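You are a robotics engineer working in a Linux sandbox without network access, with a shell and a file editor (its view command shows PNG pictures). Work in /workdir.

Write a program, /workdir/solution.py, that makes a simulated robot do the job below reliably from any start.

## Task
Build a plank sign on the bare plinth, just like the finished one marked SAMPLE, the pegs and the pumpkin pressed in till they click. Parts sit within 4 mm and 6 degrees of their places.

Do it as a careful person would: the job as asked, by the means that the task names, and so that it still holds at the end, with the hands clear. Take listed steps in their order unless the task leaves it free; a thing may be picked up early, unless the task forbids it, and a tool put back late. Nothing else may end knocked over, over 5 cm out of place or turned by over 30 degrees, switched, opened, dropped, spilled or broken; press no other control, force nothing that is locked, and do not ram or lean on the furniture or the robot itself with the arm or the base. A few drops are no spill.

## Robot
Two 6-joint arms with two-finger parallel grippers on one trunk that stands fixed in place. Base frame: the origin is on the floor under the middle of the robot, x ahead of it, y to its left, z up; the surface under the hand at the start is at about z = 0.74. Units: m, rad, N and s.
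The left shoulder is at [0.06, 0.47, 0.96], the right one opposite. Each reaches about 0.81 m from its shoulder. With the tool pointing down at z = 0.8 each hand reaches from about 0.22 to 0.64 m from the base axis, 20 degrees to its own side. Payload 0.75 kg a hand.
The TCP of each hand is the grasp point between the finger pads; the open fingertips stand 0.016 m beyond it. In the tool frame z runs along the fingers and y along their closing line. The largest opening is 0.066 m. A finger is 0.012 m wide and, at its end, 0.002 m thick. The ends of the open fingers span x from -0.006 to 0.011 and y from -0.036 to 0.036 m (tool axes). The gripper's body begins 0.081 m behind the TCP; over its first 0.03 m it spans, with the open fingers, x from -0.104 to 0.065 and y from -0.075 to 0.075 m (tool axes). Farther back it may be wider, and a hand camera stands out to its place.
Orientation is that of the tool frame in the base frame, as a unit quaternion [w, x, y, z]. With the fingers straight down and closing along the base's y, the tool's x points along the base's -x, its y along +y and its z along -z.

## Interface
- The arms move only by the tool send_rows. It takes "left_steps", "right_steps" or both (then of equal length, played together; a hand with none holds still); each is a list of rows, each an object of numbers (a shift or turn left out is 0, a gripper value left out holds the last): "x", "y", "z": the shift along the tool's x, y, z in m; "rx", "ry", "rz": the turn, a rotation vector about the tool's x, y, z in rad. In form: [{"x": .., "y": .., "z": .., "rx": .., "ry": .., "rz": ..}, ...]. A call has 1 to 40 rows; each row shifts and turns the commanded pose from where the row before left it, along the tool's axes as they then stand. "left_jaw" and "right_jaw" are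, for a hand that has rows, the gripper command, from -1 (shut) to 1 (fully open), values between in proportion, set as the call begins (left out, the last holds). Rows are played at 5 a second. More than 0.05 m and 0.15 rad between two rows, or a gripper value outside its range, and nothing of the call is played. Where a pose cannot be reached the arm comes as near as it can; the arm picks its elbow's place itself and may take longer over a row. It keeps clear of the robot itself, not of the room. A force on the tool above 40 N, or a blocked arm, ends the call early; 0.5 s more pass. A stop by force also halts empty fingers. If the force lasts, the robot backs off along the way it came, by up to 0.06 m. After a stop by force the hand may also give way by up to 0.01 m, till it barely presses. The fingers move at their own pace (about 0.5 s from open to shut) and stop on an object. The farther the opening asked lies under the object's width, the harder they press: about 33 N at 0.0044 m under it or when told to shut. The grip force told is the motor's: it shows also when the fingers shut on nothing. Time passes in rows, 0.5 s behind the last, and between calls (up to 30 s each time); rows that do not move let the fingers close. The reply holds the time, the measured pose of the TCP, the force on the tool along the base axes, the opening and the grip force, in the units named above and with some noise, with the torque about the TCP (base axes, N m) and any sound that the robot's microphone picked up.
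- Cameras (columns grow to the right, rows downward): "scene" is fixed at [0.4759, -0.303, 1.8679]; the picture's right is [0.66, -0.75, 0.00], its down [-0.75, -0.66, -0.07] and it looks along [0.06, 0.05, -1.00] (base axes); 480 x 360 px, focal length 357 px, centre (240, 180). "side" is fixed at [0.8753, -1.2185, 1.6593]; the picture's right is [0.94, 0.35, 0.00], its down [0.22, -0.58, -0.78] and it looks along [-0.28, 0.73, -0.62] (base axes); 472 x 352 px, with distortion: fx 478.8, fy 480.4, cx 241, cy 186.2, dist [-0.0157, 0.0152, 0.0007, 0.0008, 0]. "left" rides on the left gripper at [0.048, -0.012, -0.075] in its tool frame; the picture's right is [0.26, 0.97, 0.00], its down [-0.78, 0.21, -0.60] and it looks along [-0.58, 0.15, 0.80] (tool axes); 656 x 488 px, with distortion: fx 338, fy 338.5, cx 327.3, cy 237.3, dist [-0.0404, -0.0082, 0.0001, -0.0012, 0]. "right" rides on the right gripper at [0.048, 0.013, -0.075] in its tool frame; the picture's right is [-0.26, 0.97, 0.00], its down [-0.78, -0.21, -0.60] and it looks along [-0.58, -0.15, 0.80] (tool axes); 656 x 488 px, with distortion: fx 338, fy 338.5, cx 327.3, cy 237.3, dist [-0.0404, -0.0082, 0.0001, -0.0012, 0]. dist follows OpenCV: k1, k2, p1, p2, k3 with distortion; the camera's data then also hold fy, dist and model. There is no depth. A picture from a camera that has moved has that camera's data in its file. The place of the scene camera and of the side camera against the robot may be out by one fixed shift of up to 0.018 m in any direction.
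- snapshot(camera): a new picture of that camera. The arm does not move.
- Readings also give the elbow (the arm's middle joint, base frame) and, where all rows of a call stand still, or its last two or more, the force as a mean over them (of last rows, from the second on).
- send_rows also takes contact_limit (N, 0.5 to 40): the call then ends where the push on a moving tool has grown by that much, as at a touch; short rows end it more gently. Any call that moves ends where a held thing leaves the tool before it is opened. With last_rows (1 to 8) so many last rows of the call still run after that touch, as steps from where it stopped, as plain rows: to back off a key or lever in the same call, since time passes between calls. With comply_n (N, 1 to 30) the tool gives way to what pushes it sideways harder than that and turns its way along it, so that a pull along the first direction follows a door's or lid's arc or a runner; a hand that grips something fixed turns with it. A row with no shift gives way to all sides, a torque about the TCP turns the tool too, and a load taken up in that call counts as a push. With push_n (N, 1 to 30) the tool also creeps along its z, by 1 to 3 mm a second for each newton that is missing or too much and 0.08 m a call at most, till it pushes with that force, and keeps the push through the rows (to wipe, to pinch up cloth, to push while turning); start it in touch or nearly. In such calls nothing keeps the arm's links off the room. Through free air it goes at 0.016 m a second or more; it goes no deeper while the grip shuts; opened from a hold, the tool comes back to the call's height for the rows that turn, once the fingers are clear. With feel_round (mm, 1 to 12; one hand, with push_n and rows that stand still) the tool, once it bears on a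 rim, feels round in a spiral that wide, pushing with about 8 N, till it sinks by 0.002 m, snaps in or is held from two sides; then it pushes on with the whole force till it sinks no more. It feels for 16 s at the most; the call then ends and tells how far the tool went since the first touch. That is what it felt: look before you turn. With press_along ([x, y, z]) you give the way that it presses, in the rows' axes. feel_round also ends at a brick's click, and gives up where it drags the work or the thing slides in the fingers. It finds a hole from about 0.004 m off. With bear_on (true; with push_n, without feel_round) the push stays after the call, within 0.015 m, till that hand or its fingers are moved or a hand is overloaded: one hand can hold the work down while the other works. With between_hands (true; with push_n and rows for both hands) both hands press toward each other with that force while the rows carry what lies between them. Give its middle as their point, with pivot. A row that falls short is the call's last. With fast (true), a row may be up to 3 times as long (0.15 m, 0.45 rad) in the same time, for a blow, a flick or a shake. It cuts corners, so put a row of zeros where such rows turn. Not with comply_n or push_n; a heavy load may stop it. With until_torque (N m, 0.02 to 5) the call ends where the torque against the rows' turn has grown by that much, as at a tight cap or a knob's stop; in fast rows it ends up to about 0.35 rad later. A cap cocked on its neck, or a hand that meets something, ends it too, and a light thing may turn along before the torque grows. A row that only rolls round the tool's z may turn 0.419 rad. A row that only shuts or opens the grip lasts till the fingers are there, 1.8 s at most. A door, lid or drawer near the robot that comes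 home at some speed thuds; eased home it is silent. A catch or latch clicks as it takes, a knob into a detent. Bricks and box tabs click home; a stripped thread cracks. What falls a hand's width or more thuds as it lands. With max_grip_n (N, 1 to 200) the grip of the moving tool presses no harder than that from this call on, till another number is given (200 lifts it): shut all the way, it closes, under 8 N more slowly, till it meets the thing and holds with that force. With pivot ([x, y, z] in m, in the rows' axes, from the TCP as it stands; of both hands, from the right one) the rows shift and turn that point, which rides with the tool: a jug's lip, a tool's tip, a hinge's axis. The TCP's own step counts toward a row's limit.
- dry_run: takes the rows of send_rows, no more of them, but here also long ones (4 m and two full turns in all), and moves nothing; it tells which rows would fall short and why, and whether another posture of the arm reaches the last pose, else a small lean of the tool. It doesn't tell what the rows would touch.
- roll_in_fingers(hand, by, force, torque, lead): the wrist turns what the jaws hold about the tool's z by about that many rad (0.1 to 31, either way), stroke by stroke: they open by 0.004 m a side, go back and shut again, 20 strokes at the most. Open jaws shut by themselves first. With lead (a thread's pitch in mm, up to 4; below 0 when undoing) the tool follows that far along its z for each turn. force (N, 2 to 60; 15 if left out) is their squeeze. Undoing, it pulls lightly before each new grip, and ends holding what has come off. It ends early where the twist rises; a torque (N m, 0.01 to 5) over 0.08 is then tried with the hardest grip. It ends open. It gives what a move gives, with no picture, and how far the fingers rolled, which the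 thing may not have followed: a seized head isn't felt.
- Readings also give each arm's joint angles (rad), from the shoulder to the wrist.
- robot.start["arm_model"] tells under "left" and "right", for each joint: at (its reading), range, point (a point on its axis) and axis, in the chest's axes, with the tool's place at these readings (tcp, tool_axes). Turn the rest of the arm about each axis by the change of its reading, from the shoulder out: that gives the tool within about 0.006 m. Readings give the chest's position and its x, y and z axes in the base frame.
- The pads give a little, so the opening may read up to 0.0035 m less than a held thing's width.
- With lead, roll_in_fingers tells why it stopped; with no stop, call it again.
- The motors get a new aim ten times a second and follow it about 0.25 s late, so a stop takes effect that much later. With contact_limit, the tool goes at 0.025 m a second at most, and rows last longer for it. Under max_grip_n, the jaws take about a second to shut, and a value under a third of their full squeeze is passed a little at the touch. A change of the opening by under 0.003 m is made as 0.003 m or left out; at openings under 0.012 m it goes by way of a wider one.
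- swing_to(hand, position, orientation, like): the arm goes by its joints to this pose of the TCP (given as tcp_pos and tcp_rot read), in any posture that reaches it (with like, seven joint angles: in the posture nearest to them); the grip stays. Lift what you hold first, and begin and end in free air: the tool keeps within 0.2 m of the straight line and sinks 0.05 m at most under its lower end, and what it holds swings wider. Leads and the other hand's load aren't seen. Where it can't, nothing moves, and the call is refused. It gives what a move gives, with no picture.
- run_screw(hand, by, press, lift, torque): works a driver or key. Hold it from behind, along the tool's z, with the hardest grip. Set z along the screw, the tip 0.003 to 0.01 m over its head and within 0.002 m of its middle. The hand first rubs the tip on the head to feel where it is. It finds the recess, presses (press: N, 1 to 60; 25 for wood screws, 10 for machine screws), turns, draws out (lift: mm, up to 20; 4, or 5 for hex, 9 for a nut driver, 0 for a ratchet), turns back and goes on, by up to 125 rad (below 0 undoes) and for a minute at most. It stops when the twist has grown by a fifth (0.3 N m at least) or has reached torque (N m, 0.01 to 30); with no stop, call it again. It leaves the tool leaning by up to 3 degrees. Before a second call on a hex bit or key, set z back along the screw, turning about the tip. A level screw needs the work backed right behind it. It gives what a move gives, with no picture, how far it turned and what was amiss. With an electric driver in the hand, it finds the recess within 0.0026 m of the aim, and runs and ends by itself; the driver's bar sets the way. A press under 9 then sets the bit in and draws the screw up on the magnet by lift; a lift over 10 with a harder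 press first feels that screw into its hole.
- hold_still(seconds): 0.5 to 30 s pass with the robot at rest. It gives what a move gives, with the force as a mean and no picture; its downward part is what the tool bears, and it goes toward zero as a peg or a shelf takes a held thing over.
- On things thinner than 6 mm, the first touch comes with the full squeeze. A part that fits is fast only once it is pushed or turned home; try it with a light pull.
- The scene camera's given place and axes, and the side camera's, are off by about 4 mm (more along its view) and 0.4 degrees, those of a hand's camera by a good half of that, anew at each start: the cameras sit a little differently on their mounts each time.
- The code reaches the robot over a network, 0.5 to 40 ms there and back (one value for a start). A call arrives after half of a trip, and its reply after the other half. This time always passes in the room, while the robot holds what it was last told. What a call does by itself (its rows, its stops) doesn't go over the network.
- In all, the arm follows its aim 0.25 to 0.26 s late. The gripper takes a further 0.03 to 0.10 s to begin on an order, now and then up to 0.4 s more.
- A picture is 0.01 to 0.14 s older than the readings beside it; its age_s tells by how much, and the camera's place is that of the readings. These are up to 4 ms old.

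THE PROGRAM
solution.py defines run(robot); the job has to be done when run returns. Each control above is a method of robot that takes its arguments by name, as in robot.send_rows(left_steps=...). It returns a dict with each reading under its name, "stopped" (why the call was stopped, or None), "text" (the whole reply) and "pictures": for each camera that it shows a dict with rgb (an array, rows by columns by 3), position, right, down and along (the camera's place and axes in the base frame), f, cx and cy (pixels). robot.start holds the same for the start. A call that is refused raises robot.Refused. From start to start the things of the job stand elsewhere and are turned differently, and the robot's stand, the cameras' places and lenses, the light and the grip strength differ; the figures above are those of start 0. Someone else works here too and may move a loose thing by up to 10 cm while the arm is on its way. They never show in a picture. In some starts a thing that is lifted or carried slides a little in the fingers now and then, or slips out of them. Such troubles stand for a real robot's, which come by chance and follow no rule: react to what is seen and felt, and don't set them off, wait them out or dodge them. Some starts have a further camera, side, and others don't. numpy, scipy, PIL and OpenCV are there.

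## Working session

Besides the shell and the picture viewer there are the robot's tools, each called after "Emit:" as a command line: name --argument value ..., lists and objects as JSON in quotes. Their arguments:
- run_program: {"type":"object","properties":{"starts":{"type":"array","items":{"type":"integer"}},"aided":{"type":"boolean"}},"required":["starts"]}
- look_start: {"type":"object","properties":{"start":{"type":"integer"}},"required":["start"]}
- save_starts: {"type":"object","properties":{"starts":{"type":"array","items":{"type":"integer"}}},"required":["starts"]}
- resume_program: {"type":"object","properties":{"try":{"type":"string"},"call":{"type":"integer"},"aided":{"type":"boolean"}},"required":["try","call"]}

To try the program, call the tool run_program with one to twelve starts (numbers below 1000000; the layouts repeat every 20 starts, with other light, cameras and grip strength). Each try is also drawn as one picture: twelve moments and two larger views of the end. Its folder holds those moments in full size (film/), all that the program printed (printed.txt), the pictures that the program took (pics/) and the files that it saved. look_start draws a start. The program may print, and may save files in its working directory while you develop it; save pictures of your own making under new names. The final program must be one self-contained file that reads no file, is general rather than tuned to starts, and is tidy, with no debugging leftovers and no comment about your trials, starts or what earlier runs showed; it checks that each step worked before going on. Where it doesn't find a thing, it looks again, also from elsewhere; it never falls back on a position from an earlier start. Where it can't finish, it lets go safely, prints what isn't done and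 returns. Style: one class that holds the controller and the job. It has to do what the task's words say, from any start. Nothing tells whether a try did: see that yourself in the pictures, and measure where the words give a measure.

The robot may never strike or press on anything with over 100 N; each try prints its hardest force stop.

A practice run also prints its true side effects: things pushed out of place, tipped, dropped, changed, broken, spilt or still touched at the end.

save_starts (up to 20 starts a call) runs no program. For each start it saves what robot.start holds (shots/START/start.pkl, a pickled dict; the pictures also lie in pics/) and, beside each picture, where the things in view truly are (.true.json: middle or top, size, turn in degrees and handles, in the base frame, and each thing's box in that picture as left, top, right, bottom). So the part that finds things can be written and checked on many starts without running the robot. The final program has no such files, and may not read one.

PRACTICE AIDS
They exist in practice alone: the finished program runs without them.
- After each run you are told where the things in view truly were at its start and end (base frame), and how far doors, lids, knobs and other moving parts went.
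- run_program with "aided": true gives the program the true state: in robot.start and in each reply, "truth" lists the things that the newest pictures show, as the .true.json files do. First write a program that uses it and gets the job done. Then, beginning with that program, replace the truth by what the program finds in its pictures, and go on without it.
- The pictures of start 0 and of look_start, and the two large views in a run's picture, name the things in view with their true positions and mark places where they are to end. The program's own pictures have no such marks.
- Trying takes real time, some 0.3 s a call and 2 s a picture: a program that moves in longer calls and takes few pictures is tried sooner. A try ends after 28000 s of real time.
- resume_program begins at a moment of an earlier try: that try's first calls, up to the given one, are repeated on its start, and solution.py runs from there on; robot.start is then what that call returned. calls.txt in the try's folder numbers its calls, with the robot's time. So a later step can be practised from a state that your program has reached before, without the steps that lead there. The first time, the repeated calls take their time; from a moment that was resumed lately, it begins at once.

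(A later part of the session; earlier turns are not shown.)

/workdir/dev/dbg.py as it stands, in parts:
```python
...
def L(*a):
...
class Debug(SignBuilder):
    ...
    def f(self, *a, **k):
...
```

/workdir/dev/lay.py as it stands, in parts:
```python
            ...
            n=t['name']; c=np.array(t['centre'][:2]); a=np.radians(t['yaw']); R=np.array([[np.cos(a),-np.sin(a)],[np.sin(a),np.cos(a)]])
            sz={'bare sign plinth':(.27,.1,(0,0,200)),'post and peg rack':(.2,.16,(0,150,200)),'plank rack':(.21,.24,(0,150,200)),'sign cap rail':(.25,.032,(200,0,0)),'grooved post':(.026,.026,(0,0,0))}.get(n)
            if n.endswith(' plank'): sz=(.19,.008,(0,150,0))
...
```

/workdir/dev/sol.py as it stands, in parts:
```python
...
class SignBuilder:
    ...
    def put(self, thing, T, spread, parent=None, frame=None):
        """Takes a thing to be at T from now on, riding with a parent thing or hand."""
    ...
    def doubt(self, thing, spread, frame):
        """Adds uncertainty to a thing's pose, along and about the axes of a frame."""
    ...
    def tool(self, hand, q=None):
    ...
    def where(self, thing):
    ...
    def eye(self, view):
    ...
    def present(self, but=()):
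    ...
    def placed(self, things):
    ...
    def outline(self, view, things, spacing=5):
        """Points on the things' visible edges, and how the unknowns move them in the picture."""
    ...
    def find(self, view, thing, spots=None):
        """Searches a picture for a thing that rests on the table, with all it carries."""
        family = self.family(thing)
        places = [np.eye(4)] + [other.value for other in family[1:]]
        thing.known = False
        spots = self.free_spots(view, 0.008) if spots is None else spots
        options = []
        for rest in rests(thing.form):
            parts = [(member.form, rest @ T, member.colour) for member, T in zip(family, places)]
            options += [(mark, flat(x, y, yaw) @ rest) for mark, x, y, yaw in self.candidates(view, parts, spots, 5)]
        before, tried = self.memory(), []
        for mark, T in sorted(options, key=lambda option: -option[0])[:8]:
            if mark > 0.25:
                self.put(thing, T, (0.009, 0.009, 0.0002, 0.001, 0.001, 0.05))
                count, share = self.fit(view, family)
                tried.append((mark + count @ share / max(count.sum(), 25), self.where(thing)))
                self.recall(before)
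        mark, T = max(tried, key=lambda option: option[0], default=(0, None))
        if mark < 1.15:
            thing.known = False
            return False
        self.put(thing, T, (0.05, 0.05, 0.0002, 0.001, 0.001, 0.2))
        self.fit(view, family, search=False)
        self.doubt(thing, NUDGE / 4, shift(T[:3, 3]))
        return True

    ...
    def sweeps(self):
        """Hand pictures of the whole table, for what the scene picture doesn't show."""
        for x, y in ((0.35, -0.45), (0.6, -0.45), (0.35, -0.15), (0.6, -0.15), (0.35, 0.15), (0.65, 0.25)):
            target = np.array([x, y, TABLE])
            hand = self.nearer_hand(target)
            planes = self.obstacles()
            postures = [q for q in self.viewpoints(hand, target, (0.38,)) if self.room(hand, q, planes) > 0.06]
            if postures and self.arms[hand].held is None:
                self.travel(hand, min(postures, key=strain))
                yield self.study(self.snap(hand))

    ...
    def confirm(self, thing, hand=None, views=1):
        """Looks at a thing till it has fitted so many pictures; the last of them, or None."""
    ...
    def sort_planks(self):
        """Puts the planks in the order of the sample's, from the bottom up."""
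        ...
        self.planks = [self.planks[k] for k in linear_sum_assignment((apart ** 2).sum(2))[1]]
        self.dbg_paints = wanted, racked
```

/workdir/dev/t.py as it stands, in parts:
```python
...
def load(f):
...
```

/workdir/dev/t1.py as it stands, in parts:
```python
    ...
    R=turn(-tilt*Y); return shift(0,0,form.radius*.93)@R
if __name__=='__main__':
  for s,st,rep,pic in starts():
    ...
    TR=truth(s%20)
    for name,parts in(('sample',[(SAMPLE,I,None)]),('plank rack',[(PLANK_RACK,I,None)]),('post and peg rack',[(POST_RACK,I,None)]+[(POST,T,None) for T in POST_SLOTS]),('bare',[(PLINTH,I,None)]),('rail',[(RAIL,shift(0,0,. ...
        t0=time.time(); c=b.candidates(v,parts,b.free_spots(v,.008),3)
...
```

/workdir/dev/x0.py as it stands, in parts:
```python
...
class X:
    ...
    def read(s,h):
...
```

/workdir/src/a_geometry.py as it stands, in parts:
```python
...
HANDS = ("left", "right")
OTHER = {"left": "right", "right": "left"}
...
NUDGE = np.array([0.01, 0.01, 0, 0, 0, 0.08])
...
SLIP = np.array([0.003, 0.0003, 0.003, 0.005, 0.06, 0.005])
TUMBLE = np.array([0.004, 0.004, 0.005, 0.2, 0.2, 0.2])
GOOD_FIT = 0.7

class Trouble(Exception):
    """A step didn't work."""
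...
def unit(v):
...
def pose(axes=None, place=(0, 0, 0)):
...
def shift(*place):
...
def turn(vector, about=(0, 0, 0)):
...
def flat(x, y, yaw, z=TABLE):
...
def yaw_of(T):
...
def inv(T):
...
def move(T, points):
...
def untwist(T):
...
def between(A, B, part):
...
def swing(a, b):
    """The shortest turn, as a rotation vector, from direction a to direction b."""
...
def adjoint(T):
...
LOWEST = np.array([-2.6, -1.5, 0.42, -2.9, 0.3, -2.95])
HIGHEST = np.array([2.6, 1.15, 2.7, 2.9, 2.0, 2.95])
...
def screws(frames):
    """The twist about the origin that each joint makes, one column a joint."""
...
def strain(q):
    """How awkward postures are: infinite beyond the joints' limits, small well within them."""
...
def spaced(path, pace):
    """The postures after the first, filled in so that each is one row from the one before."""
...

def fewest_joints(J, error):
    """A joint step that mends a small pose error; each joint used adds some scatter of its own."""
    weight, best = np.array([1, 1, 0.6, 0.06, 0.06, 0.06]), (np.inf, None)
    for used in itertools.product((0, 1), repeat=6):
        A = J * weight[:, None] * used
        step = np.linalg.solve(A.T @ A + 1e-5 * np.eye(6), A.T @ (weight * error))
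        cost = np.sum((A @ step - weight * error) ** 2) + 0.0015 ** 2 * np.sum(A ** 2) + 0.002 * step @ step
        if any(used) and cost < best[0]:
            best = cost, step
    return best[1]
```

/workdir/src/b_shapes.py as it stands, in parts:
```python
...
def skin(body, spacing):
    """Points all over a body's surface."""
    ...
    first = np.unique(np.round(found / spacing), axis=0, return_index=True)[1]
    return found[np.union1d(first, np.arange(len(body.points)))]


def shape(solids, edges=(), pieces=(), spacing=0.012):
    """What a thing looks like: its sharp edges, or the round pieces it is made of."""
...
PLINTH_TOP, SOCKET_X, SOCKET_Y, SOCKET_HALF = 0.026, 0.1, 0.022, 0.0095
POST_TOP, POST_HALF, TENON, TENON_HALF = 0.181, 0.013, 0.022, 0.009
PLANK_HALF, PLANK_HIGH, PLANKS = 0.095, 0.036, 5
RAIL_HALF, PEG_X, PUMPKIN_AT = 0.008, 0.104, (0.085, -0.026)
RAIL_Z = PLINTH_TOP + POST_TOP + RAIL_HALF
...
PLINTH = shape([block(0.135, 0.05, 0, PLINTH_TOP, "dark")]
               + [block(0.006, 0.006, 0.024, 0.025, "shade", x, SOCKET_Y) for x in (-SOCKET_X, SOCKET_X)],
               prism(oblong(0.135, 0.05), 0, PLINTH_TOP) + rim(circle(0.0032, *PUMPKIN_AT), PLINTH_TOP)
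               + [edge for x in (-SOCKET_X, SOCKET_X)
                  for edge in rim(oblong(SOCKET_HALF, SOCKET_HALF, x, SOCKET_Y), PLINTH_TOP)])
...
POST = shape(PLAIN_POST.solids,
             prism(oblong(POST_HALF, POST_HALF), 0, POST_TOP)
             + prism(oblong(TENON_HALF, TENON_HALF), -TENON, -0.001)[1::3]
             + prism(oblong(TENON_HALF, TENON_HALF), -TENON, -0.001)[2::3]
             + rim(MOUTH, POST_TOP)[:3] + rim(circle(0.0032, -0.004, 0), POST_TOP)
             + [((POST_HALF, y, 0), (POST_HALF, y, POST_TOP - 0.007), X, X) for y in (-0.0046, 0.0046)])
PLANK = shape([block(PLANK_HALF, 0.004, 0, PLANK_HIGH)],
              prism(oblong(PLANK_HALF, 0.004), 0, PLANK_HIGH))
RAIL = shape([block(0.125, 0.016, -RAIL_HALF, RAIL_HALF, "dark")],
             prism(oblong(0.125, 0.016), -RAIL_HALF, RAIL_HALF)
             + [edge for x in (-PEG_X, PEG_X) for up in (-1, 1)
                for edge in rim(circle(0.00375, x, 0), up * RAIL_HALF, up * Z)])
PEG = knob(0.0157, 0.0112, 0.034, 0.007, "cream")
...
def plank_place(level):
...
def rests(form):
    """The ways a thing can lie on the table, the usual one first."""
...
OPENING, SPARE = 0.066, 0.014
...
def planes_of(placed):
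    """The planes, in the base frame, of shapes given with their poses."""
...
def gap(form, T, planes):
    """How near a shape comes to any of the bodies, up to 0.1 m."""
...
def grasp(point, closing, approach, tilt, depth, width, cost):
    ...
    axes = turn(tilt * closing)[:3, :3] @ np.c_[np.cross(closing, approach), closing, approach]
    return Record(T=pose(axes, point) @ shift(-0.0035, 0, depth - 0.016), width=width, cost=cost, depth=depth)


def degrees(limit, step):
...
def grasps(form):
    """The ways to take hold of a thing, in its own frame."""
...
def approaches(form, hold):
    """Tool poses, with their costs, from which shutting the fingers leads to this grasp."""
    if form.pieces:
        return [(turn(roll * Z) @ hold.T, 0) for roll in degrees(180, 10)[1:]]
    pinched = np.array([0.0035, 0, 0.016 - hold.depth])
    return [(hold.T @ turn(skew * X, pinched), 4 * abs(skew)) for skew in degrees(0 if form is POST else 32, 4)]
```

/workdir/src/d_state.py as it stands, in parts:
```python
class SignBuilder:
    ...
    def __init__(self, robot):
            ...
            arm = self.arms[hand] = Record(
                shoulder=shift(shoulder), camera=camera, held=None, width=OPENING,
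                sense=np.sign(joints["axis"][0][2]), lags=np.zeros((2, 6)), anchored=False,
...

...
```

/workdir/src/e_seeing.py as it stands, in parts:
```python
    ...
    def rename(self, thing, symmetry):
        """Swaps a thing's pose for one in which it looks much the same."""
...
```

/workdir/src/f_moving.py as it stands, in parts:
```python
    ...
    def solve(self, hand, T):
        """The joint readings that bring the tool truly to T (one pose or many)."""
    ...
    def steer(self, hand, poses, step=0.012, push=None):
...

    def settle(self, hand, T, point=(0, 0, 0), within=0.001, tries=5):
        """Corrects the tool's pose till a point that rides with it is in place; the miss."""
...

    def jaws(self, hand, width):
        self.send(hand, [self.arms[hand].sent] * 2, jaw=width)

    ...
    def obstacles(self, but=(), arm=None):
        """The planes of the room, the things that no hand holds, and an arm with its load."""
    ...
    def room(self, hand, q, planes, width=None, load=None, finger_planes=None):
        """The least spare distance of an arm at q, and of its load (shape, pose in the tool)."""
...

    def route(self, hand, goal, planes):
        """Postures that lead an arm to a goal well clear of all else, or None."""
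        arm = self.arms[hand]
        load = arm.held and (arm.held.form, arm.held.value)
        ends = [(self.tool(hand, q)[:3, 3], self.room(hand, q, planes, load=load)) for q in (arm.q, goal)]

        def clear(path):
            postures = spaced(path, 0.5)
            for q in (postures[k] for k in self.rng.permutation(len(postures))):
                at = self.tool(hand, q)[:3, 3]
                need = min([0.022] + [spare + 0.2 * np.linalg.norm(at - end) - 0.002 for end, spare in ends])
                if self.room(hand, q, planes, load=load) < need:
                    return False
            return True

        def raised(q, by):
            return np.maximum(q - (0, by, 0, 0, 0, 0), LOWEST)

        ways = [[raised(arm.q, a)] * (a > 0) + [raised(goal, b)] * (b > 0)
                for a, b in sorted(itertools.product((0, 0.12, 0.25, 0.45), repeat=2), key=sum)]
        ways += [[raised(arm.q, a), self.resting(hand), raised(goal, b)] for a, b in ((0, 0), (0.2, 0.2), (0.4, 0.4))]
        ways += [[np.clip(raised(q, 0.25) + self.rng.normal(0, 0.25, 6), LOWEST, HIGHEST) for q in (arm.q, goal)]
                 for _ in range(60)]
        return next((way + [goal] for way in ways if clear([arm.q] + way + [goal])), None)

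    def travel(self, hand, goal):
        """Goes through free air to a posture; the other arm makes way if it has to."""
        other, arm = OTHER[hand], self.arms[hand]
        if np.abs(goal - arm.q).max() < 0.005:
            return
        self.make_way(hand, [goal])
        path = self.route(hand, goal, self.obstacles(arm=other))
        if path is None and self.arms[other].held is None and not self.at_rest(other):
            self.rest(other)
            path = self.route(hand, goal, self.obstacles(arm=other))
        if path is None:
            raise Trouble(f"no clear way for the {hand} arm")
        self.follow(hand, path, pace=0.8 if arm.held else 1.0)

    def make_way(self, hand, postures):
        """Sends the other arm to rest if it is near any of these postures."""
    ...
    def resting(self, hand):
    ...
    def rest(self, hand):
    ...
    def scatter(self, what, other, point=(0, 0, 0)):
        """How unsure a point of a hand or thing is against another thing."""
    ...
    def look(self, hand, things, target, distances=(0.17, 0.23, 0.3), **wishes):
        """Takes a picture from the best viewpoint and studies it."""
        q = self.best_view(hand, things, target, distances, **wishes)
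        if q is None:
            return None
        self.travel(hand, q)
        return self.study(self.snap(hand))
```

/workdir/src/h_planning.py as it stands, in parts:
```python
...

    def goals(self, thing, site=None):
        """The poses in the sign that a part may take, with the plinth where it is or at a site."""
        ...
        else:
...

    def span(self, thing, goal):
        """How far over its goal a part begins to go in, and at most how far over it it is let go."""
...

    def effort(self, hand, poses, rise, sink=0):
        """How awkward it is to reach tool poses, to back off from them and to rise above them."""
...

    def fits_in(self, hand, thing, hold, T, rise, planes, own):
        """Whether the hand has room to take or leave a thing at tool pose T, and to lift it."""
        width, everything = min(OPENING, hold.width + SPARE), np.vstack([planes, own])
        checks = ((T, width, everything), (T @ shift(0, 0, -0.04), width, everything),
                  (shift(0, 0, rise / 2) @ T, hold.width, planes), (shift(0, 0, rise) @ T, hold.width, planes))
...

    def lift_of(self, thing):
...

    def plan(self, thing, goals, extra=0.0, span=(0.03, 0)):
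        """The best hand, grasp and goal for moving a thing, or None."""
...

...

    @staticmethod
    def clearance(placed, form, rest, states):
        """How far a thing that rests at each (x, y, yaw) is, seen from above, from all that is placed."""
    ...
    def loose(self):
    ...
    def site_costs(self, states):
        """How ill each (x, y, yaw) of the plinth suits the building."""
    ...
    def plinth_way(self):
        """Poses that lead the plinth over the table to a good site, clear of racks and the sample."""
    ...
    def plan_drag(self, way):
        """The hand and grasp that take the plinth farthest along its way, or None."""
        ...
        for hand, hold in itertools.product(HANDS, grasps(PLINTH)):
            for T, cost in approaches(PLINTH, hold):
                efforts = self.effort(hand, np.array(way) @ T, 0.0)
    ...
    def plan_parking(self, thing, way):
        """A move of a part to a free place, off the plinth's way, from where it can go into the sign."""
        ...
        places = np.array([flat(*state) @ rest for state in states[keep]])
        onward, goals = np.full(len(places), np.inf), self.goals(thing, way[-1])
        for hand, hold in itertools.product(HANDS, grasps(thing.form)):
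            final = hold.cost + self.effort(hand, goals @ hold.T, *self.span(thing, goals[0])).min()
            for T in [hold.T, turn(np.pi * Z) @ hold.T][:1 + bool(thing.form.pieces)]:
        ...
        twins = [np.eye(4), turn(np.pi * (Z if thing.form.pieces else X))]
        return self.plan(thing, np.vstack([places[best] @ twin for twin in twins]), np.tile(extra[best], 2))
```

```bash
cd /workdir && python - <<'E'
def sub(p,a,b):
    s=open(p).read(); assert a in s,(p,a); open(p,'w').write(s.replace(a,b))
H='src/h_planning.py'
s=open(H).read(); i=s.index("    def plan(self, thing"); j=s.index("    @staticmethod\n    def clearance")
s=s[:i]+'''    def plan(self, thing, task):
        """The best hand and grasp for moving a thing to one of a task's goals, or None."""
        start, options = self.where(thing), []
        planes, lift = self.obstacles(but=[thing]), self.lift_of(thing)
        for hand, hold in itertools.product(HANDS, grasps(thing.form)):
            ways, costs = approaches(thing.form, hold)
            takes = hold.cost + costs + self.effort(hand, start @ ways, lift)
            if takes.min() < HOPELESS:
                gives = task.extra + self.effort(hand, task.goals @ hold.T, task.rise, task.sink)
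                options.append((takes.min() + gives.min(), hand, hold, ways, takes))
        best = Record(cost=HOPELESS)
        for bound, hand, hold, ways, takes in sorted(options, key=lambda option: option[0]):
            if bound > best.cost - 0.05:
                break
            take = next((k for k in np.argsort(takes)[:12] if takes[k] - takes.min() + bound < best.cost and self.fits_in(
                hand, thing, hold, start @ ways[k], lift, planes, planes_of([(thing.form, start)]))), None)
            if take is not None:
                cost, _ = self.choose_goal(hand, thing, hold, task, planes, best.cost - takes[take])
                if cost + takes[take] < best.cost:
                    best = Record(cost=cost + takes[take], thing=thing, hand=hand, hold=hold, way=ways[take], task=task)
        return best if best.cost < HOPELESS else None

    def choose_goal(self, hand, thing, hold, task, planes, limit=HOPELESS):
        """The cost and the pose of the easiest goal at which a hand with this grasp has room."""
        costs = task.extra + self.effort(hand, task.goals @ hold.T, task.rise, task.sink)
        for k in np.argsort(costs)[:25]:
            T = shift(0, 0, task.sink) @ task.goals[k]
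            if costs[k] < limit and self.fits_in(hand, thing, hold, T @ hold.T, task.rise - task.sink, planes,
                                                 planes_of([(thing.form, T)])):
                return costs[k], task.goals[k]
        return np.inf, None

'''+s[j:]
i=s.index("    def goals(self"); j=s.index("    def effort(self")
s=s[:i]+'''    def task(self, thing, site=None):
        """The poses in the sign that a part may take, with the plinth where it is or at a site.

        The part begins to go in from `rise` over its goal, and is let go `sink` over it at most.
        """
        site, rise, sink = self.where(self.plinth) if site is None else site, 0.012, 0
        if thing.form is POST:
            places = [shift(-SOCKET_X, SOCKET_Y, PLINTH_TOP), shift(SOCKET_X, SOCKET_Y, PLINTH_TOP) @ turn(np.pi * Z)]
            rise += TENON
        elif thing.form is PLANK:
            level = [plank is thing for plank in self.planks].index(True)
            places, depth = [plank_place(level)], POST_TOP - level * PLANK_HIGH
            rise, sink = depth + 0.016, max(0, depth - 0.05)
        elif thing.form is RAIL:
            places = [shift(0, SOCKET_Y, RAIL_Z) @ turn(np.pi * axis) for axis in (0 * X, X, Y, Z)]
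        else:
            holes = [(x, SOCKET_Y, RAIL_Z + RAIL_HALF) for x in (-PEG_X, PEG_X)]
            holes = holes if thing.form is PEG else [(*PUMPKIN_AT, PLINTH_TOP)]
            places = [shift(hole + thing.form.half_height * Z) @ turn(roll * Z) for hole in holes for roll in degrees(180, 15)[1:]]
            rise -= thing.form.tip + thing.form.half_height
        taken = [(inv(self.where(self.plinth)) @ self.where(other))[:3, 3]
                 for other in self.things if other.seated and other.form is thing.form and other is not thing]
        places = [T for T in places if all(np.linalg.norm(T[:3, 3] - at) > 0.02 for at in taken)]
        return Record(goals=site @ np.array(places), rise=rise, sink=sink, extra=0.0)

'''+s[j:]
s=s.replace('''            for T, cost in approaches(PLINTH, hold):''','''            for T, cost in zip(*approaches(PLINTH, hold)):''')
s=s.replace('''        onward, goals = np.full(len(places), np.inf), self.goals(thing, way[-1])
''','''        onward, task = np.full(len(places), np.inf), self.task(thing, way[-1])
''').replace("self.effort(hand, goals @ hold.T, *self.span(thing, goals[0])).min()","self.effort(hand, task.goals @ hold.T, task.rise).min()")
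s=s.replace('''        return self.plan(thing, np.vstack([places[best] @ twin for twin in twins]), np.tile(extra[best], 2))''','''        goals = np.vstack([places[best] @ twin for twin in twins])
        return self.plan(thing, Record(goals=goals, rise=0.04, sink=0, extra=np.tile(extra[best], 2)))''')
open(H,'w').write(s)
sub('src/b_shapes.py','''        return [(turn(roll * Z) @ hold.T, 0) for roll in degrees(180, 10)[1:]]
    pinched = np.array([0.0035, 0, 0.016 - hold.depth])
    return [(hold.T @ turn(skew * X, pinched), 4 * abs(skew)) for skew in degrees(0 if form is POST else 32, 4)]''','''        return np.array([turn(roll * Z) @ hold.T for roll in degrees(180, 10)[1:]]), 0
    skews = degrees(0 if form is POST else 32, 4)
    return np.array([hold.T @ turn(skew * X, hold.pinch) for skew in skews]), 4 * np.abs(skews)''')
sub('src/b_shapes.py','''    return Record(T=pose(axes, point) @ shift(-0.0035, 0, depth - 0.016), width=width, cost=cost, depth=depth)''','''    pinch = np.array([0.0035, 0, 0.016 - depth])
    return Record(T=pose(axes, point) @ shift(-pinch), pinch=pinch, width=width, cost=cost)''')
sub('src/b_shapes.py','''"""Tool poses, with their costs, from''','''"""Tool poses, and their costs, from''')
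sub('src/a_geometry.py','GOOD_FIT = 0.7','GOOD_FIT, HOPELESS = 0.7, 20')
s=open('src/a_geometry.py').read(); i=s.index("def fewest_joints")
s=s[:i]+'''def fewest_joints(J, error):
    """A joint step that mends a small error; each joint used adds some scatter of its own."""
    best = np.inf, None
    for used in itertools.product((0, 1), repeat=6):
        A = J * used
        step = np.linalg.solve(A.T @ A + 1e-5 * np.eye(6), A.T @ error)
        cost = np.sum((A @ step - error) ** 2) + 0.0012 ** 2 * np.sum(A ** 2) + 0.002 * step @ step
        if any(used) and cost < best[0]:
            best = cost, step
    return best[1]
'''
open('src/a_geometry.py','w').write(s)
F='src/f_moving.py'
s=open(F).read(); i=s.index("    def settle(self"); j=s.index("    def jaws(self")
s=s[:i]+'''    def settle(self, hand, T, point=(0, 0, 0), within=0.0012, lever=0.04, tries=6):
        """Corrects the tool's pose till a point that rides with it is in place; how far off it stays."""
        weight = np.array([1, 1, 0.5, lever, lever, lever])
        for attempt in range(tries + 1):
            frames = self.frames(hand)
            error = weight * np.r_[move(T, point) - move(frames[6], point), untwist(T @ inv(frames[6]))[3:]]
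            if attempt == tries or np.linalg.norm(error) < within:
                return np.linalg.norm(error)
            J = adjoint(shift(-move(frames[6], point))) @ screws(frames)
            self.follow(hand, [self.arms[hand].q + fewest_joints(J * weight[:, None], error)])

'''+s[j:]
s=s.replace('''        self.travel(hand, q)
        return self.study(self.snap(hand))
''','''        return self.look_from(hand, q)

    def look_from(self, hand, q):
        self.travel(hand, q)
        if self.arms[hand].width < OPENING - 0.004 and self.room(hand, q, self.obstacles(), OPENING) > 0:
            self.jaws(hand, OPENING)
        return self.study(self.snap(hand))
''').replace('''        if q is None:
            return None
        return self.look_from(hand, q)''','''        return None if q is None else self.look_from(hand, q)''')
open(F,'w').write(s)
G='src/g_survey.py'
sub(G,'''                self.travel(hand, min(postures, key=strain))
                yield self.study(self.snap(hand))''','''                yield self.look_from(hand, min(postures, key=strain))''')
sub(G,'''                    self.travel(hand, q)
                    thing.known = False
                    around.append(self.study(self.snap(hand)))
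''','''                    thing.known = False
                    around.append(self.look_from(hand, q))
''')
sub(G,'''            self.travel(hand, q)
            view = self.study(self.snap(hand))
            if thing is self.sample''','''            view = self.look_from(hand, q)
            if thing is self.sample''')
sub(G,"        self.dbg_paints = wanted, racked\n","")
E
cat > src/i_handling.py <<'E'

    # ------------------------------------------------------------ taking and leaving

    def take_hold(self, plan):
        """Looks at a thing from just before the grasp, then closes in and shuts the fingers."""
        thing, hand, hold = plan.thing, plan.hand, plan.hold
        expected = self.where(thing) @ plan.way
        self.look_from(hand, self.solve(hand, expected @ shift(0, 0, -0.04)))
        if not thing.fits and not self.confirm(thing, hand):
            thing.known = False
            raise Trouble(f"the {thing.name} is not where it was")
        T = self.where(thing) @ plan.way
        if np.linalg.norm(untwist(inv(expected) @ T) * (1, 1, 1, 0.05, 0.05, 0.05)) > 0.012:
            raise Trouble(f"the {thing.name} has shifted")
        self.travel(hand, self.solve(hand, T @ shift(0, 0, -0.04)))
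        self.jaws(hand, min(OPENING, hold.width + SPARE))
        for back, within in ((0.016, 0.0015), (0, 0.0018)):
            self.steer(hand, [T @ shift(0, 0, -back)], 0.008)
            self.settle(hand, T @ shift(0, 0, -back), hold.pinch, within, tries=3)
        self.jaws(hand, 0)

    def pick(self, plan):
        thing, hand, hold, arm = plan.thing, plan.hand, plan.hold, self.arms[plan.hand]
        self.take_hold(plan)
        if arm.width < hold.width * 0.8 - 0.004:
            self.let_go(hand, hold.width)
            raise Trouble(f"the grasp missed the {thing.name}")
        gripped = plan.way if thing.form.pieces else hold.T
        inside = inv(self.tool(hand)) @ self.where(thing)
        pinch = move(inside @ gripped, hold.pinch)
        inside = shift(0, -pinch[1], 0) @ turn(swing((inside @ gripped)[:3, 1], Y), pinch) @ inside
        self.steer(hand, [shift(0, 0, self.lift_of(thing)) @ self.tool(hand)], 0.008)
        frame = self.tool(hand) @ shift(pinch)
        self.put(thing, self.tool(hand) @ inside, SLIP + (0, 0, 0, 0.06, 0, 0.06) * np.array(bool(thing.form.pieces)), hand, frame)
        arm.held, thing.seated = thing, False
        self.check_grip(thing, hold.width)

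    def check_grip(self, thing, width):
        if abs(self.arms[thing.parent].width - width + 0.002) > 0.003 + 0.1 * width:
            raise Trouble(f"the {thing.name} is not held as it should be")

    def let_go(self, hand, width):
        """Opens the fingers and backs off."""
        self.jaws(hand, min(OPENING, width + SPARE))
        self.steer(hand, [self.tool(hand) @ shift(0, 0, -0.04)], 0.01)

    def release(self, thing, T, spread, parent=None):
        """Lets go of a thing, which is expected to come to rest at T."""
        hand, arm = thing.parent, self.arms[thing.parent]
        self.put(thing, T, spread, parent)
        arm.held = None
        self.let_go(hand, arm.width + 0.002)

    def posture_for(self, thing, T):
        return self.solve(thing.parent, T @ inv(thing.value))

    def guide(self, thing, poses, step=0.004, force=None, point=(0, 0, 0)):
        """Moves a held thing through poses, perhaps pushing with one of its points."""
        push = None if force is None else (np.asarray(force, float), move(thing.value, point))
        return self.steer(thing.parent, [T @ inv(thing.value) for T in poses], step, push)

    def align(self, thing, T, point=(0, 0, 0), **how):
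        self.guide(thing, [T], 0.006)
        return self.settle(thing.parent, T @ inv(thing.value), move(thing.value, point), **how)

    def miss(self, thing, T, point=(0, 0, 0)):
        """How far a point of a thing is from where it would be at pose T."""
        return move(self.where(thing), point) - move(T, point)

    def hover(self, thing, task):
        """Carries a held thing to over the easiest goal; that goal."""
        hand = thing.parent
        hold = Record(T=inv(thing.value), width=self.arms[hand].width + 0.002)
        _, goal = self.choose_goal(hand, thing, hold, task, self.obstacles(but=[thing]))
        if goal is None:
            raise Trouble(f"the {thing.name} can't be set down the way it is held")
        self.travel(hand, self.posture_for(thing, shift(0, 0, task.rise) @ goal))
        return goal

    def park(self, thing, way):
        """Lays a part down at a better place."""
        plan = self.plan_parking(thing, way)
        if plan is None:
            raise Trouble(f"the {thing.name} can't be moved to a better place")
        self.pick(plan)
        goal = self.hover(thing, plan.task)
        self.align(thing, shift(0, 0, 0.008) @ goal, within=0.003, tries=2)
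        self.guide(thing, [goal], force=-1.5 * Z)
        self.release(thing, goal, TUMBLE if thing.form.pieces else NUDGE / 3)

    def drag(self, way):
        """Pulls the plinth by a socket's wall along as much of its way as one grasp allows."""
        plan = self.plan_drag(way)
        if plan is None:
            raise Trouble("no hand can pull the plinth")
        hand, arm = plan.hand, self.arms[plan.hand]
        self.take_hold(plan)
        inside = inv(self.tool(hand)) @ self.where(self.plinth)
        if abs(arm.width - plan.hold.width) < 0.008:
            poses = [T @ inv(inside) for T in way[1:plan.count]]
            self.make_way(hand, self.solve(hand, poses))
            self.steer(hand, poses, 0.01, push=(-2 * Z, plan.hold.pinch))
        T = self.tool(hand) @ inside
        self.put(self.plinth, flat(*T[:2, 3], yaw_of(T)), (0.006, 0.006, 0.0002, 0.001, 0.001, 0.06))
        self.let_go(hand, plan.hold.width - 0.004)
        if not self.confirm(self.plinth, hand):
            self.plinth.known = False

    # ------------------------------------------------------------ setting parts in

    def watch(self, thing, partners, point, goal):
        """Measures a held part against those it goes into, with the other hand's camera."""
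        hand, view, seen = thing.parent, None, False
        self.doubt(thing, SLIP, self.tool(hand))
        start = self.where(thing)
        avoid = [self.posture_for(thing, T) for T in (start, between(start, goal, 0.5), goal)]
        self.study(self.snap(hand))
        for _ in range(3):
            view = self.look(OTHER[hand], [thing] + partners, move(self.where(thing), point), avoid=avoid, unlike=view) or view
            seen = seen or bool(view and thing.fits)
            if seen and max(self.scatter(thing, partner, point) for partner in partners) < 0.0007:
                break
        if not seen:
            raise Trouble(f"the {thing.name} can't be made out in the hand")

    def seat_post(self, post, goal):
        """Dips one corner of the tenon into the socket, draws it into the socket's corner and rights it."""
        place = inv(self.where(self.plinth)) @ goal
        self.watch(post, [self.plinth], -TENON * Z, goal)
        goal, planes = self.where(self.plinth) @ place, self.obstacles(but=[post], arm=OTHER[post.parent])

        def leaning(way, inset, height):
            corner = way * TENON_HALF - TENON * Z
            return goal @ shift((TENON + height) * Z - inset * way) @ turn(0.12 * np.cross(Z, way), corner)

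        def awkwardness(way):
            q = self.posture_for(post, leaning(way, 0, 0))
            return strain(q) + np.exp(-self.room(post.parent, q, planes) / 0.01)

        way = min((np.array([i, j, 0]) for i in (-1, 1) for j in (-1, 1)), key=awkwardness)
        corner, aside = way * TENON_HALF - TENON * Z, goal[:3, :3] @ unit(way)
        self.align(post, leaning(way, 0.0015, 0.003), corner, within=0.001)
        self.guide(post, [leaning(way, 0.0012, -0.002)], 0.002, -1.5 * Z, corner)
        self.guide(post, [leaning(way, -0.0005, -0.003)], 0.002, 1.0 * aside - 1.5 * Z, corner)
        self.guide(post, [goal @ shift(0, 0, TENON - 0.007)], 0.003, 0.7 * aside - 2.5 * Z, corner)
        if self.miss(post, goal)[2] > TENON - 0.004:
            self.guide(post, [shift(0, 0, TENON + 0.012) @ goal])
            raise Trouble("the tenon missed its socket")
        self.guide(post, [goal], 0.004, -6 * Z)
        self.guide(post, [goal], 0.004, -1 * Z)
        self.release(post, goal, (0.0004, 0.0004, 0.002, 0.01, 0.01, 0.02), self.plinth)

    def bridge(self, goal, x):
        """A goal moved to lie centred between two points, one at x in each post's top."""
        ends = [move(self.where(post), (x, 0, POST_TOP)) for post in self.posts]
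        along = (ends[1] - ends[0]) * (1, 1, 0)
        aside = (np.mean(ends, 0) - goal[:3, 3]) * (1, 1, 0)
        return shift(aside) @ turn(swing(goal[:3, 0], along * np.sign(along @ goal[:3, 0])), goal[:3, 3]) @ goal

    def seat_plank(self, plank, goal):
        """Dips one end into its groove, then the other, and lowers the plank as far as the hand can go."""
        hand, place = plank.parent, inv(self.where(self.plinth)) @ goal
        depth = PLINTH_TOP + POST_TOP - place[2, 3]
        self.watch(plank, self.posts, 0 * Z, shift(0, 0, max(0, depth - 0.12)) @ goal)
        goal = self.bridge(self.where(self.plinth) @ place, 0)
        planes = self.obstacles(but=[plank], arm=OTHER[hand])

        def dipped(end, inset, height):
            return goal @ shift(-end * inset, 0, depth + height) @ turn(0.07 * end * Y, end * PLANK_HALF * X)

        end = min((-1, 1), key=lambda end: strain(self.posture_for(plank, dipped(end, 0, 0.004))))
        self.align(plank, dipped(end, 0.0035, 0.004), within=0.0015, lever=0.08)
        self.guide(plank, [dipped(end, 0.0035, -0.008), dipped(end, -0.002, -0.008),
                           goal @ shift(0.002 * end, 0, depth - 0.012), goal @ shift(0, 0, depth - 0.025)], 0.003)
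        if self.miss(plank, goal)[2] > depth - 0.018:
            self.guide(plank, [shift(0, 0, depth + 0.016) @ goal])
            raise Trouble("the plank missed its grooves")
        lowest = depth - 0.025
        for height in np.r_[np.arange(lowest, 0.002, -0.004), 0.001]:
            if self.room(hand, self.posture_for(plank, shift(0, 0, height) @ goal), planes, 0.008 + SPARE) < 0:
                break
            lowest = height
        self.guide(plank, [shift(0, 0, lowest) @ goal], 0.008)
        self.release(plank, goal, (0.001, 0.0005, 0.001, 0.01, 0.005, 0.004), self.plinth)

    def seat_rail(self, rail, goal):
        place = inv(self.where(self.plinth)) @ goal
        self.watch(rail, self.posts, 0 * Z, goal)
        goal = self.bridge(self.where(self.plinth) @ place, -0.004)
        self.align(rail, shift(0, 0, 0.003) @ goal, within=0.001, lever=0.08)
        self.guide(rail, [goal], 0.002, -1.0 * Z)
        self.release(rail, goal, (0.0015, 0.0015, 0.0005, 0.005, 0.003, 0.015), self.plinth)

    def seat_knob(self, thing, goal):
        """Sets a peg's or the pumpkin's tip into its hole and presses till it clicks."""
        form, base = thing.form, self.rail if thing.form is PEG else self.plinth
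        shaft, tip = -form.tip - form.half_height, form.tip * Z
        self.watch(thing, [base], tip, goal)
        holes = [(x, 0, 0) for x in (-PEG_X, PEG_X)] if base is self.rail else [(*PUMPKIN_AT, 0)]
        hole = min(move(self.where(base), holes), key=lambda at: np.linalg.norm(at - goal[:3, 3]))
        goal = shift((hole - goal[:3, 3]) * (1, 1, 0)) @ goal
        self.align(thing, shift(0, 0, shaft + 0.003) @ goal, tip, within=0.001)
        self.guide(thing, [shift(0, 0, shaft - 0.007) @ goal], 0.002, -1 * Z, tip)
        if self.miss(thing, goal)[2] > shaft - 0.003:
            self.guide(thing, [shift(0, 0, shaft + 0.012) @ goal])
            raise Trouble(f"the {thing.name} missed its hole")
        for force in (3, 10, 18, 26):
            reply = self.guide(thing, [goal], 0.003, -force * Z)
            if "click" in reply["text"]:
                break
        self.guide(thing, [goal], 0.003, -1 * Z)
        self.release(thing, goal, (0.0005, 0.0005, 0.003, 0.02, 0.02, 0.02), self.plinth)
E
cat > src/j_job.py <<'E'

    # ------------------------------------------------------------ the job

    def draw_near(self):
        """Clears a way and pulls the plinth to where both hands can work on it."""
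        for _ in range(5):
            way = self.plinth_way()
            states = np.array([(*T[:2, 3], yaw_of(T)) for T in way])
            for thing in sorted(self.loose(), key=lambda thing: not thing.form.pieces):
                if len(way) > 1 and self.clearance(self.placed([thing]), PLINTH, np.eye(4), states).min() < 0.015:
                    self.park(thing, way)
            if len(way) == 1:
                return
            self.drag(way)

    def mount(self, thing):
        """Fetches a part and sets it into the sign."""
        for _ in range(2):
            plan = self.plan(thing, self.task(thing))
            if plan and plan.cost < 3.5 or thing.parent is not None:
                break
            self.park(thing, [self.where(self.plinth)])
        if plan is None:
            raise Trouble(f"no hand can set the {thing.name} in")
        self.pick(plan)
        goal = self.hover(thing, self.task(thing))
        seat = {"post": self.seat_post, "plank": self.seat_plank, "rail": self.seat_rail}.get(thing.name, self.seat_knob)
        seat(thing, goal)
        thing.seated = True
        self.study(self.snap(OTHER[plan.hand]))

    def build(self):
        self.survey()
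        self.draw_near()
        for thing in [self.pumpkin] + self.posts + self.planks + [self.rail] + self.pegs:
            self.mount(thing)
        for hand in HANDS:
            self.rest(hand)
E
cat > dev/mock.py <<'E'
"""Ideal-robot test of the planning on the saved layouts (optionally jittered)."""
from t import *
import traceback
class Mock(SignBuilder):
    def __init__(s,lay,seed=0,jit=0):
        st=pickle.load(open(f'/workdir/shots/{lay}/start.pkl','rb')); super().__init__(Record(start=st))
        s.out=[]; s.rows=0; s.calls=0; s.snaps=0; r=np.random.default_rng(seed*100+lay); TR=truth(lay)
        get=lambda n:[t for t in TR if n in t['name']]
        P=lambda t:flat(*t['centre'][:2],np.radians(t['yaw']))
        pr=P(get('green plank')[0]); a,b=sorted(get('grooved post'),key=lambda t:-t['centre'][1])
        qr=flat(*(np.add(a['centre'],b['centre'])[:2]/2),np.radians(b['yaw']))@shift(0,-.05,0)
        sp=np.full(6,1e-4); s.cov*=1e-2
        s.put(s.plank_rack,pr,sp); s.put(s.post_rack,qr,sp); s.put(s.plinth,P(get('bare')[0]),sp)
        s.put(s.sample,flat(max(.79,pr[0,3]+.26),pr[1,3]+.02,np.radians(-78)),sp); s.put(s.rail,P(get('rail')[0])@rests(RAIL)[0],sp)
        s.posts[0].value=s.posts[0].value@turn(-np.pi/2*Z)
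        for p in s.posts: p.form=POST
        s.planks=[s.planks[k] for k in(2,4,0,3,1)]
        for th,L in((s.pegs[0],get('cream')[:1]),(s.pegs[1],get('cream')[1:]),([s.pumpkin][0],get('orange wooden'))):
            t=L[0] if L else dict(centre=[.4,-.62,.76],tilt=84)
            for _ in range(50):
                T=flat(*t['centre'][:2],r.uniform(-np.pi,np.pi))@rests(th.form)[2 if t['tilt']<20 else 0]
                T=T@shift(0,0,.012 if th.form is PEG else .004)
                if t['centre'][2]>.772 and t['tilt']>20: T=shift(0,0,.016)@T
                if gap(th.form,T,planes_of(s.placed(s.present())))>-.001: break
            s.put(th,T,sp)
        for h,a in s.arms.items(): a.q=a.aim=a.sent=s.resting(h); a.anchored=True; a.lags=0*a.lags
    def say(s,*a): s.out.append(' '.join('%.2f'%x if isinstance(x,(float,np.floating)) else str(x) for x in a))
    def follow(s,hand,path,pace=1.,push=None):
        a=s.arms[hand]; s.rows+=len(spaced([a.q]+list(path),pace))+1; s.calls+=1; a.q=a.aim=a.sent=path[-1]; return {'text':'click'}
    def jaws(s,hand,w): s.arms[hand].width=w or s.grip-.002; s.rows+=2; s.calls+=1
    def snap(s,c): s.snaps+=1; return Record(camera=c,lens=s.lenses[c],q=s.arms[c].q,width=s.arms[c].width)
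    def study(s,v):
        G=s.present(but=[s.sample]); m=s.outline(v,G)
        for t in G: t.fits=None
        if m is not None:
            gain=(m.across.T*m.weight)@m.across@s.cov; s.cov=s.cov-s.cov@np.linalg.solve(np.eye(len(gain))+gain,gain)
            for t,n in zip(G,np.bincount(m.owner,minlength=len(G))): t.fits=True if n>=14 else None
        return v
    def take_hold(s,p):
        s.grip=p.hold.width; T=s.where(p.thing)@p.way
        skew=0 if p.thing.form.pieces else np.degrees(untwist(inv(p.hold.T)@p.way)[3])
        s.say(' ',p.thing.name[:3]+p.thing.name[-1],p.hand[0],'c%.1f'%getattr(p,'cost',0),'t%.0f'%np.degrees(np.arccos(-np.clip(p.hold.T[2,2],-1,1))),*(['SKEW%.0f'%skew] if abs(skew)>1 else []),*(['cl%.0f'%np.degrees(np.arcsin(T[2,1]))] if p.thing.form.pieces and abs(T[2,1])>.1 else []))
        super().take_hold(p)
    def park(s,t,way): s.say('| PARK'); super().park(t,way)
    def drag(s,way): s.say('| DRAG',len(way),'->%.2f %.2f %.0f'%(*way[-1][:2,3],np.degrees(yaw_of(way[-1]))),'site %.1f'%s.site_costs(np.array([[*way[-1][:2,3],yaw_of(way[-1])]]))[0]); super().drag(way)
    def mount(s,t): s.say('|'); super().mount(t)
    def survey(s): pass
if __name__=='__main__':
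    seed=int(sys.argv[1])
    for lay in map(int,sys.argv[2:]):
        b=Mock(lay,seed); t0=time.time()
        try: b.build(); res='ok'
        except Trouble as e: res='FAIL '+str(e)+' @'+'>'.join(f.name for f in traceback.extract_tb(e.__traceback__)[2:] if 'sol.py' in f.filename)
        print(lay,res,'cpu %.0f sim %.0f snaps %d'%(time.time()-t0,b.rows*.2+b.calls*.5,b.snaps),' '.join(b.out).replace('   ',' '),flush=True)
E
export OMP_NUM_THREADS=1 OPENBLAS_NUM_THREADS=1; timeout 560 python dev/mock.py 0 3 4
```

```text
3 FAIL the peg can't be set down the way it is held @draw_near>park>hover cpu 2 sim 14 snaps 1 | PARK pegg l c1.4 t70 cl20
4 FAIL no clear way for the right arm @mount>pick>take_hold>look_from>travel cpu 11 sim 111 snaps 8 | PARK rail r c1.8 t15 | DRAG 19 ->0.31 0.04 -68 site 0.3 plih r c0.0 t20 | pumn r c1.8 t70 cl20 | post r c0.8 t0
```

```bash
cd /workdir && python - <<'E'
def sub(p,a,b):
    s=open(p).read(); assert a in s,(p,a); open(p,'w').write(s.replace(a,b))
I='src/i_handling.py'
sub(I,'''        self.take_hold(plan)
        if arm.width < hold.width * 0.8''','''        if thing.form.pieces:
            self.rename(thing, plan.way @ inv(hold.T))
            plan.way = hold.T
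        self.take_hold(plan)
        if arm.width < hold.width * 0.8''')
sub(I,'''        gripped = plan.way if thing.form.pieces else hold.T
''','')
sub(I,'''        pinch = move(inside @ gripped, hold.pinch)
        inside = shift(0, -pinch[1], 0) @ turn(swing((inside @ gripped)[:3, 1], Y), pinch) @ inside''','''        pinch = move(inside @ hold.T, hold.pinch)
        inside = shift(0, -pinch[1], 0) @ turn(swing((inside @ hold.T)[:3, 1], Y), pinch) @ inside''')
F='src/f_moving.py'
s=open(F).read(); i=s.index("    def route(self"); j=s.index("    def travel(self")
s=s[:i]+'''    def route(self, hand, goal, planes):
        """Postures that lead an arm to a goal well clear of all else, or None."""
        arm = self.arms[hand]
        load = arm.held and (arm.held.form, arm.held.value)
        ends = [(self.tool(hand, q)[:3, 3], self.room(hand, q, planes, load=load)) for q in (arm.q, goal)]

        def clear(a, b):
            postures = spaced([a, b], 0.4)
            for q in (postures[k] for k in self.rng.permutation(len(postures))):
                at = self.tool(hand, q)[:3, 3]
                need = min([0.02] + [spare + 0.15 * np.linalg.norm(at - end) - 0.004 for end, spare in ends])
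                if self.room(hand, q, planes, load=load) < need:
                    return False
            return True

        def exits(q):
            """Clear ways out of a posture, each a list that begins with it."""
            T = self.tool(hand, q)
            steps = [[]] + [[U] for U in self.solve(hand, [shift(0, 0, 0.07) @ T, T @ shift(0, 0, -0.06)])]
            steps = [way + [(way or [q])[0] - (0, by, 0, 0, 0, 0)] * (by > 0) for way in steps for by in (0, 0.2, 0.45)]
            return [[q] + way for way in steps
                    if np.isfinite(strain(np.array([q] + way)[1:])).all() and all(map(clear, [q] + way, way))]

        def length(path):
            return np.abs(np.diff(path, axis=0)).max(1).sum()

        if clear(arm.q, goal):
            return [goal]
        pairs = list(itertools.product(exits(arm.q), exits(goal)))
        for middle in [[], [self.resting(hand)]] + [None] * 8:
            if middle is None:
                middle = [np.clip((arm.q + goal + self.resting(hand)) / 3 + self.rng.normal(0, 0.4, 6), LOWEST, HIGHEST)]
            for out, back in sorted(pairs, key=lambda pair: length(pair[0] + middle + pair[1][::-1])):
                gap_ = out[-1:] + middle + back[-1:]
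                if all(map(clear, gap_, gap_[1:])):
                    return out[1:] + middle + back[::-1]
        return None

'''.replace("gap_","bridge")+s[j:]
open(F,'w').write(s)
E
sed -i 's/links_/moves/g' src/h_planning.py
export OMP_NUM_THREADS=1 OPENBLAS_NUM_THREADS=1; timeout 560 python dev/mock.py 0 3 4
```

```text
3 FAIL no clear way for the right arm @mount>pick>take_hold>look_from>travel cpu 22 sim 176 snaps 12 | PARK pegg l c1.4 t70 cl20 | PARK rail r c2.0 t0 | DRAG 31 ->0.30 0.03 110 site 0.3 plih r c0.0 t0 | DRAG 5 ->0.28 0.02 90 site 0.2 plih l c0.0 t0 | | PARK pumn r c0.7 t70 pumn r c0.4 t30 cl-10 | post r c0.8 t15
4 FAIL no clear way for the right arm @mount>pick>take_hold>look_from>travel cpu 12 sim 113 snaps 8 | PARK rail r c1.8 t15 | DRAG 19 ->0.31 0.04 -68 site 0.3 plih r c0.0 t20 | pumn r c1.8 t70 cl20 | post r c0.8 t0
```

```bash
cd /workdir && python - <<'E'
def sub(p,a,b):
    s=open(p).read(); assert a in s,(p,a); open(p,'w').write(s.replace(a,b))
B='src/b_shapes.py'
sub(B,'''    return found


def approaches''','''    for hold in found:
        points = move(inv(hold.T), form.cloud)
        hold.back = shift(0, 0, min(-0.04, points[np.abs(points[:, 0]) < 0.025, 2].min() - 0.022))
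    return found


def approaches''')
sub('src/h_planning.py','''(T @ shift(0, 0, -0.04), width, everything)''','''(T @ hold.back, width, everything)''')
I='src/i_handling.py'
sub(I,'expected @ shift(0, 0, -0.04)','expected @ hold.back')
sub(I,'self.solve(hand, T @ shift(0, 0, -0.04))','self.solve(hand, T @ hold.back)')
sub(I,'''    def let_go(self, hand, width):
        """Opens the fingers and backs off."""
        self.jaws(hand, min(OPENING, width + SPARE))
        self.steer(hand, [self.tool(hand) @ shift(0, 0, -0.04)], 0.01)''','''    def let_go(self, hand, hold):
        """Opens the fingers and backs off."""
        self.jaws(hand, min(OPENING, hold.width + SPARE))
        self.steer(hand, [self.tool(hand) @ hold.back], 0.01)''')
sub(I,"self.let_go(hand, hold.width)","self.let_go(hand, hold)")
sub(I,"self.let_go(hand, arm.width + 0.002)","self.let_go(hand, arm.hold)")
sub(I,"self.let_go(hand, plan.hold.width - 0.004)","self.let_go(hand, plan.hold)")
sub(I,"arm.held, thing.seated = thing, False","arm.held, arm.hold, thing.seated = thing, hold, False")
sub(I,"hold = Record(T=inv(thing.value), width=self.arms[hand].width + 0.002)","hold = Record(**{**vars(self.arms[hand].hold), \"T\": inv(thing.value)})")
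sub('src/d_state.py',"held=None,","held=None, hold=None,")
sub('dev/mock.py',"    def survey(s): pass","""    def survey(s): pass
    def route(s,h,g,pl):
        r=super().route(h,g,pl); a=s.arms[h]
        if r is None: s.say('NOROUTE',*[s.room(h,q,pl,load=a.held and (a.held.form,a.held.value))*1e3 for q in(a.q,g)],a.width*1e3,s.tool(h)[:3,3],s.tool(h,g)[:3,3])
        return r""")
E
export OMP_NUM_THREADS=1 OPENBLAS_NUM_THREADS=1; timeout 560 python dev/mock.py 0 3 4
```

```text
3 ok cpu 41 sim 546 snaps 53 | PARK pegg l c1.4 t70 cl20 | PARK rail r c2.0 t0 | DRAG 31 ->0.30 0.03 110 site 0.3 plih r c0.0 t0 | DRAG 5 ->0.28 0.02 90 site 0.2 plih l c0.0 t0 | | PARK pumn r c0.7 t70 pumn r c0.4 t30 cl-10 | post r c0.8 t15 | post r c0.9 t30 | plak l c0.8 t0 | plak l c3.1 t0 SKEW24 | plak l c0.4 t0 | plak l c1.9 t0 SKEW12 | plak l c0.5 t0 | rail r c0.5 t15 | pegg l c-0.4 t30 | pegg r c0.5 t60
4 FAIL no clear way to rest for the right arm @mount>hover>travel>make_way>rest cpu 17 sim 201 snaps 17 | PARK rail r c1.8 t15 | DRAG 19 ->0.31 0.04 -68 site 0.3 plih r c0.0 t20 | pumn r c1.8 t70 cl20 | post r c0.8 t0 | post r c1.1 t45 | plak l c0.5 t0 NOROUTE 15.79 88.00 40.00 [0.312 0.101 0.9  ] [ 0.26 -0.59  1.11]
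```

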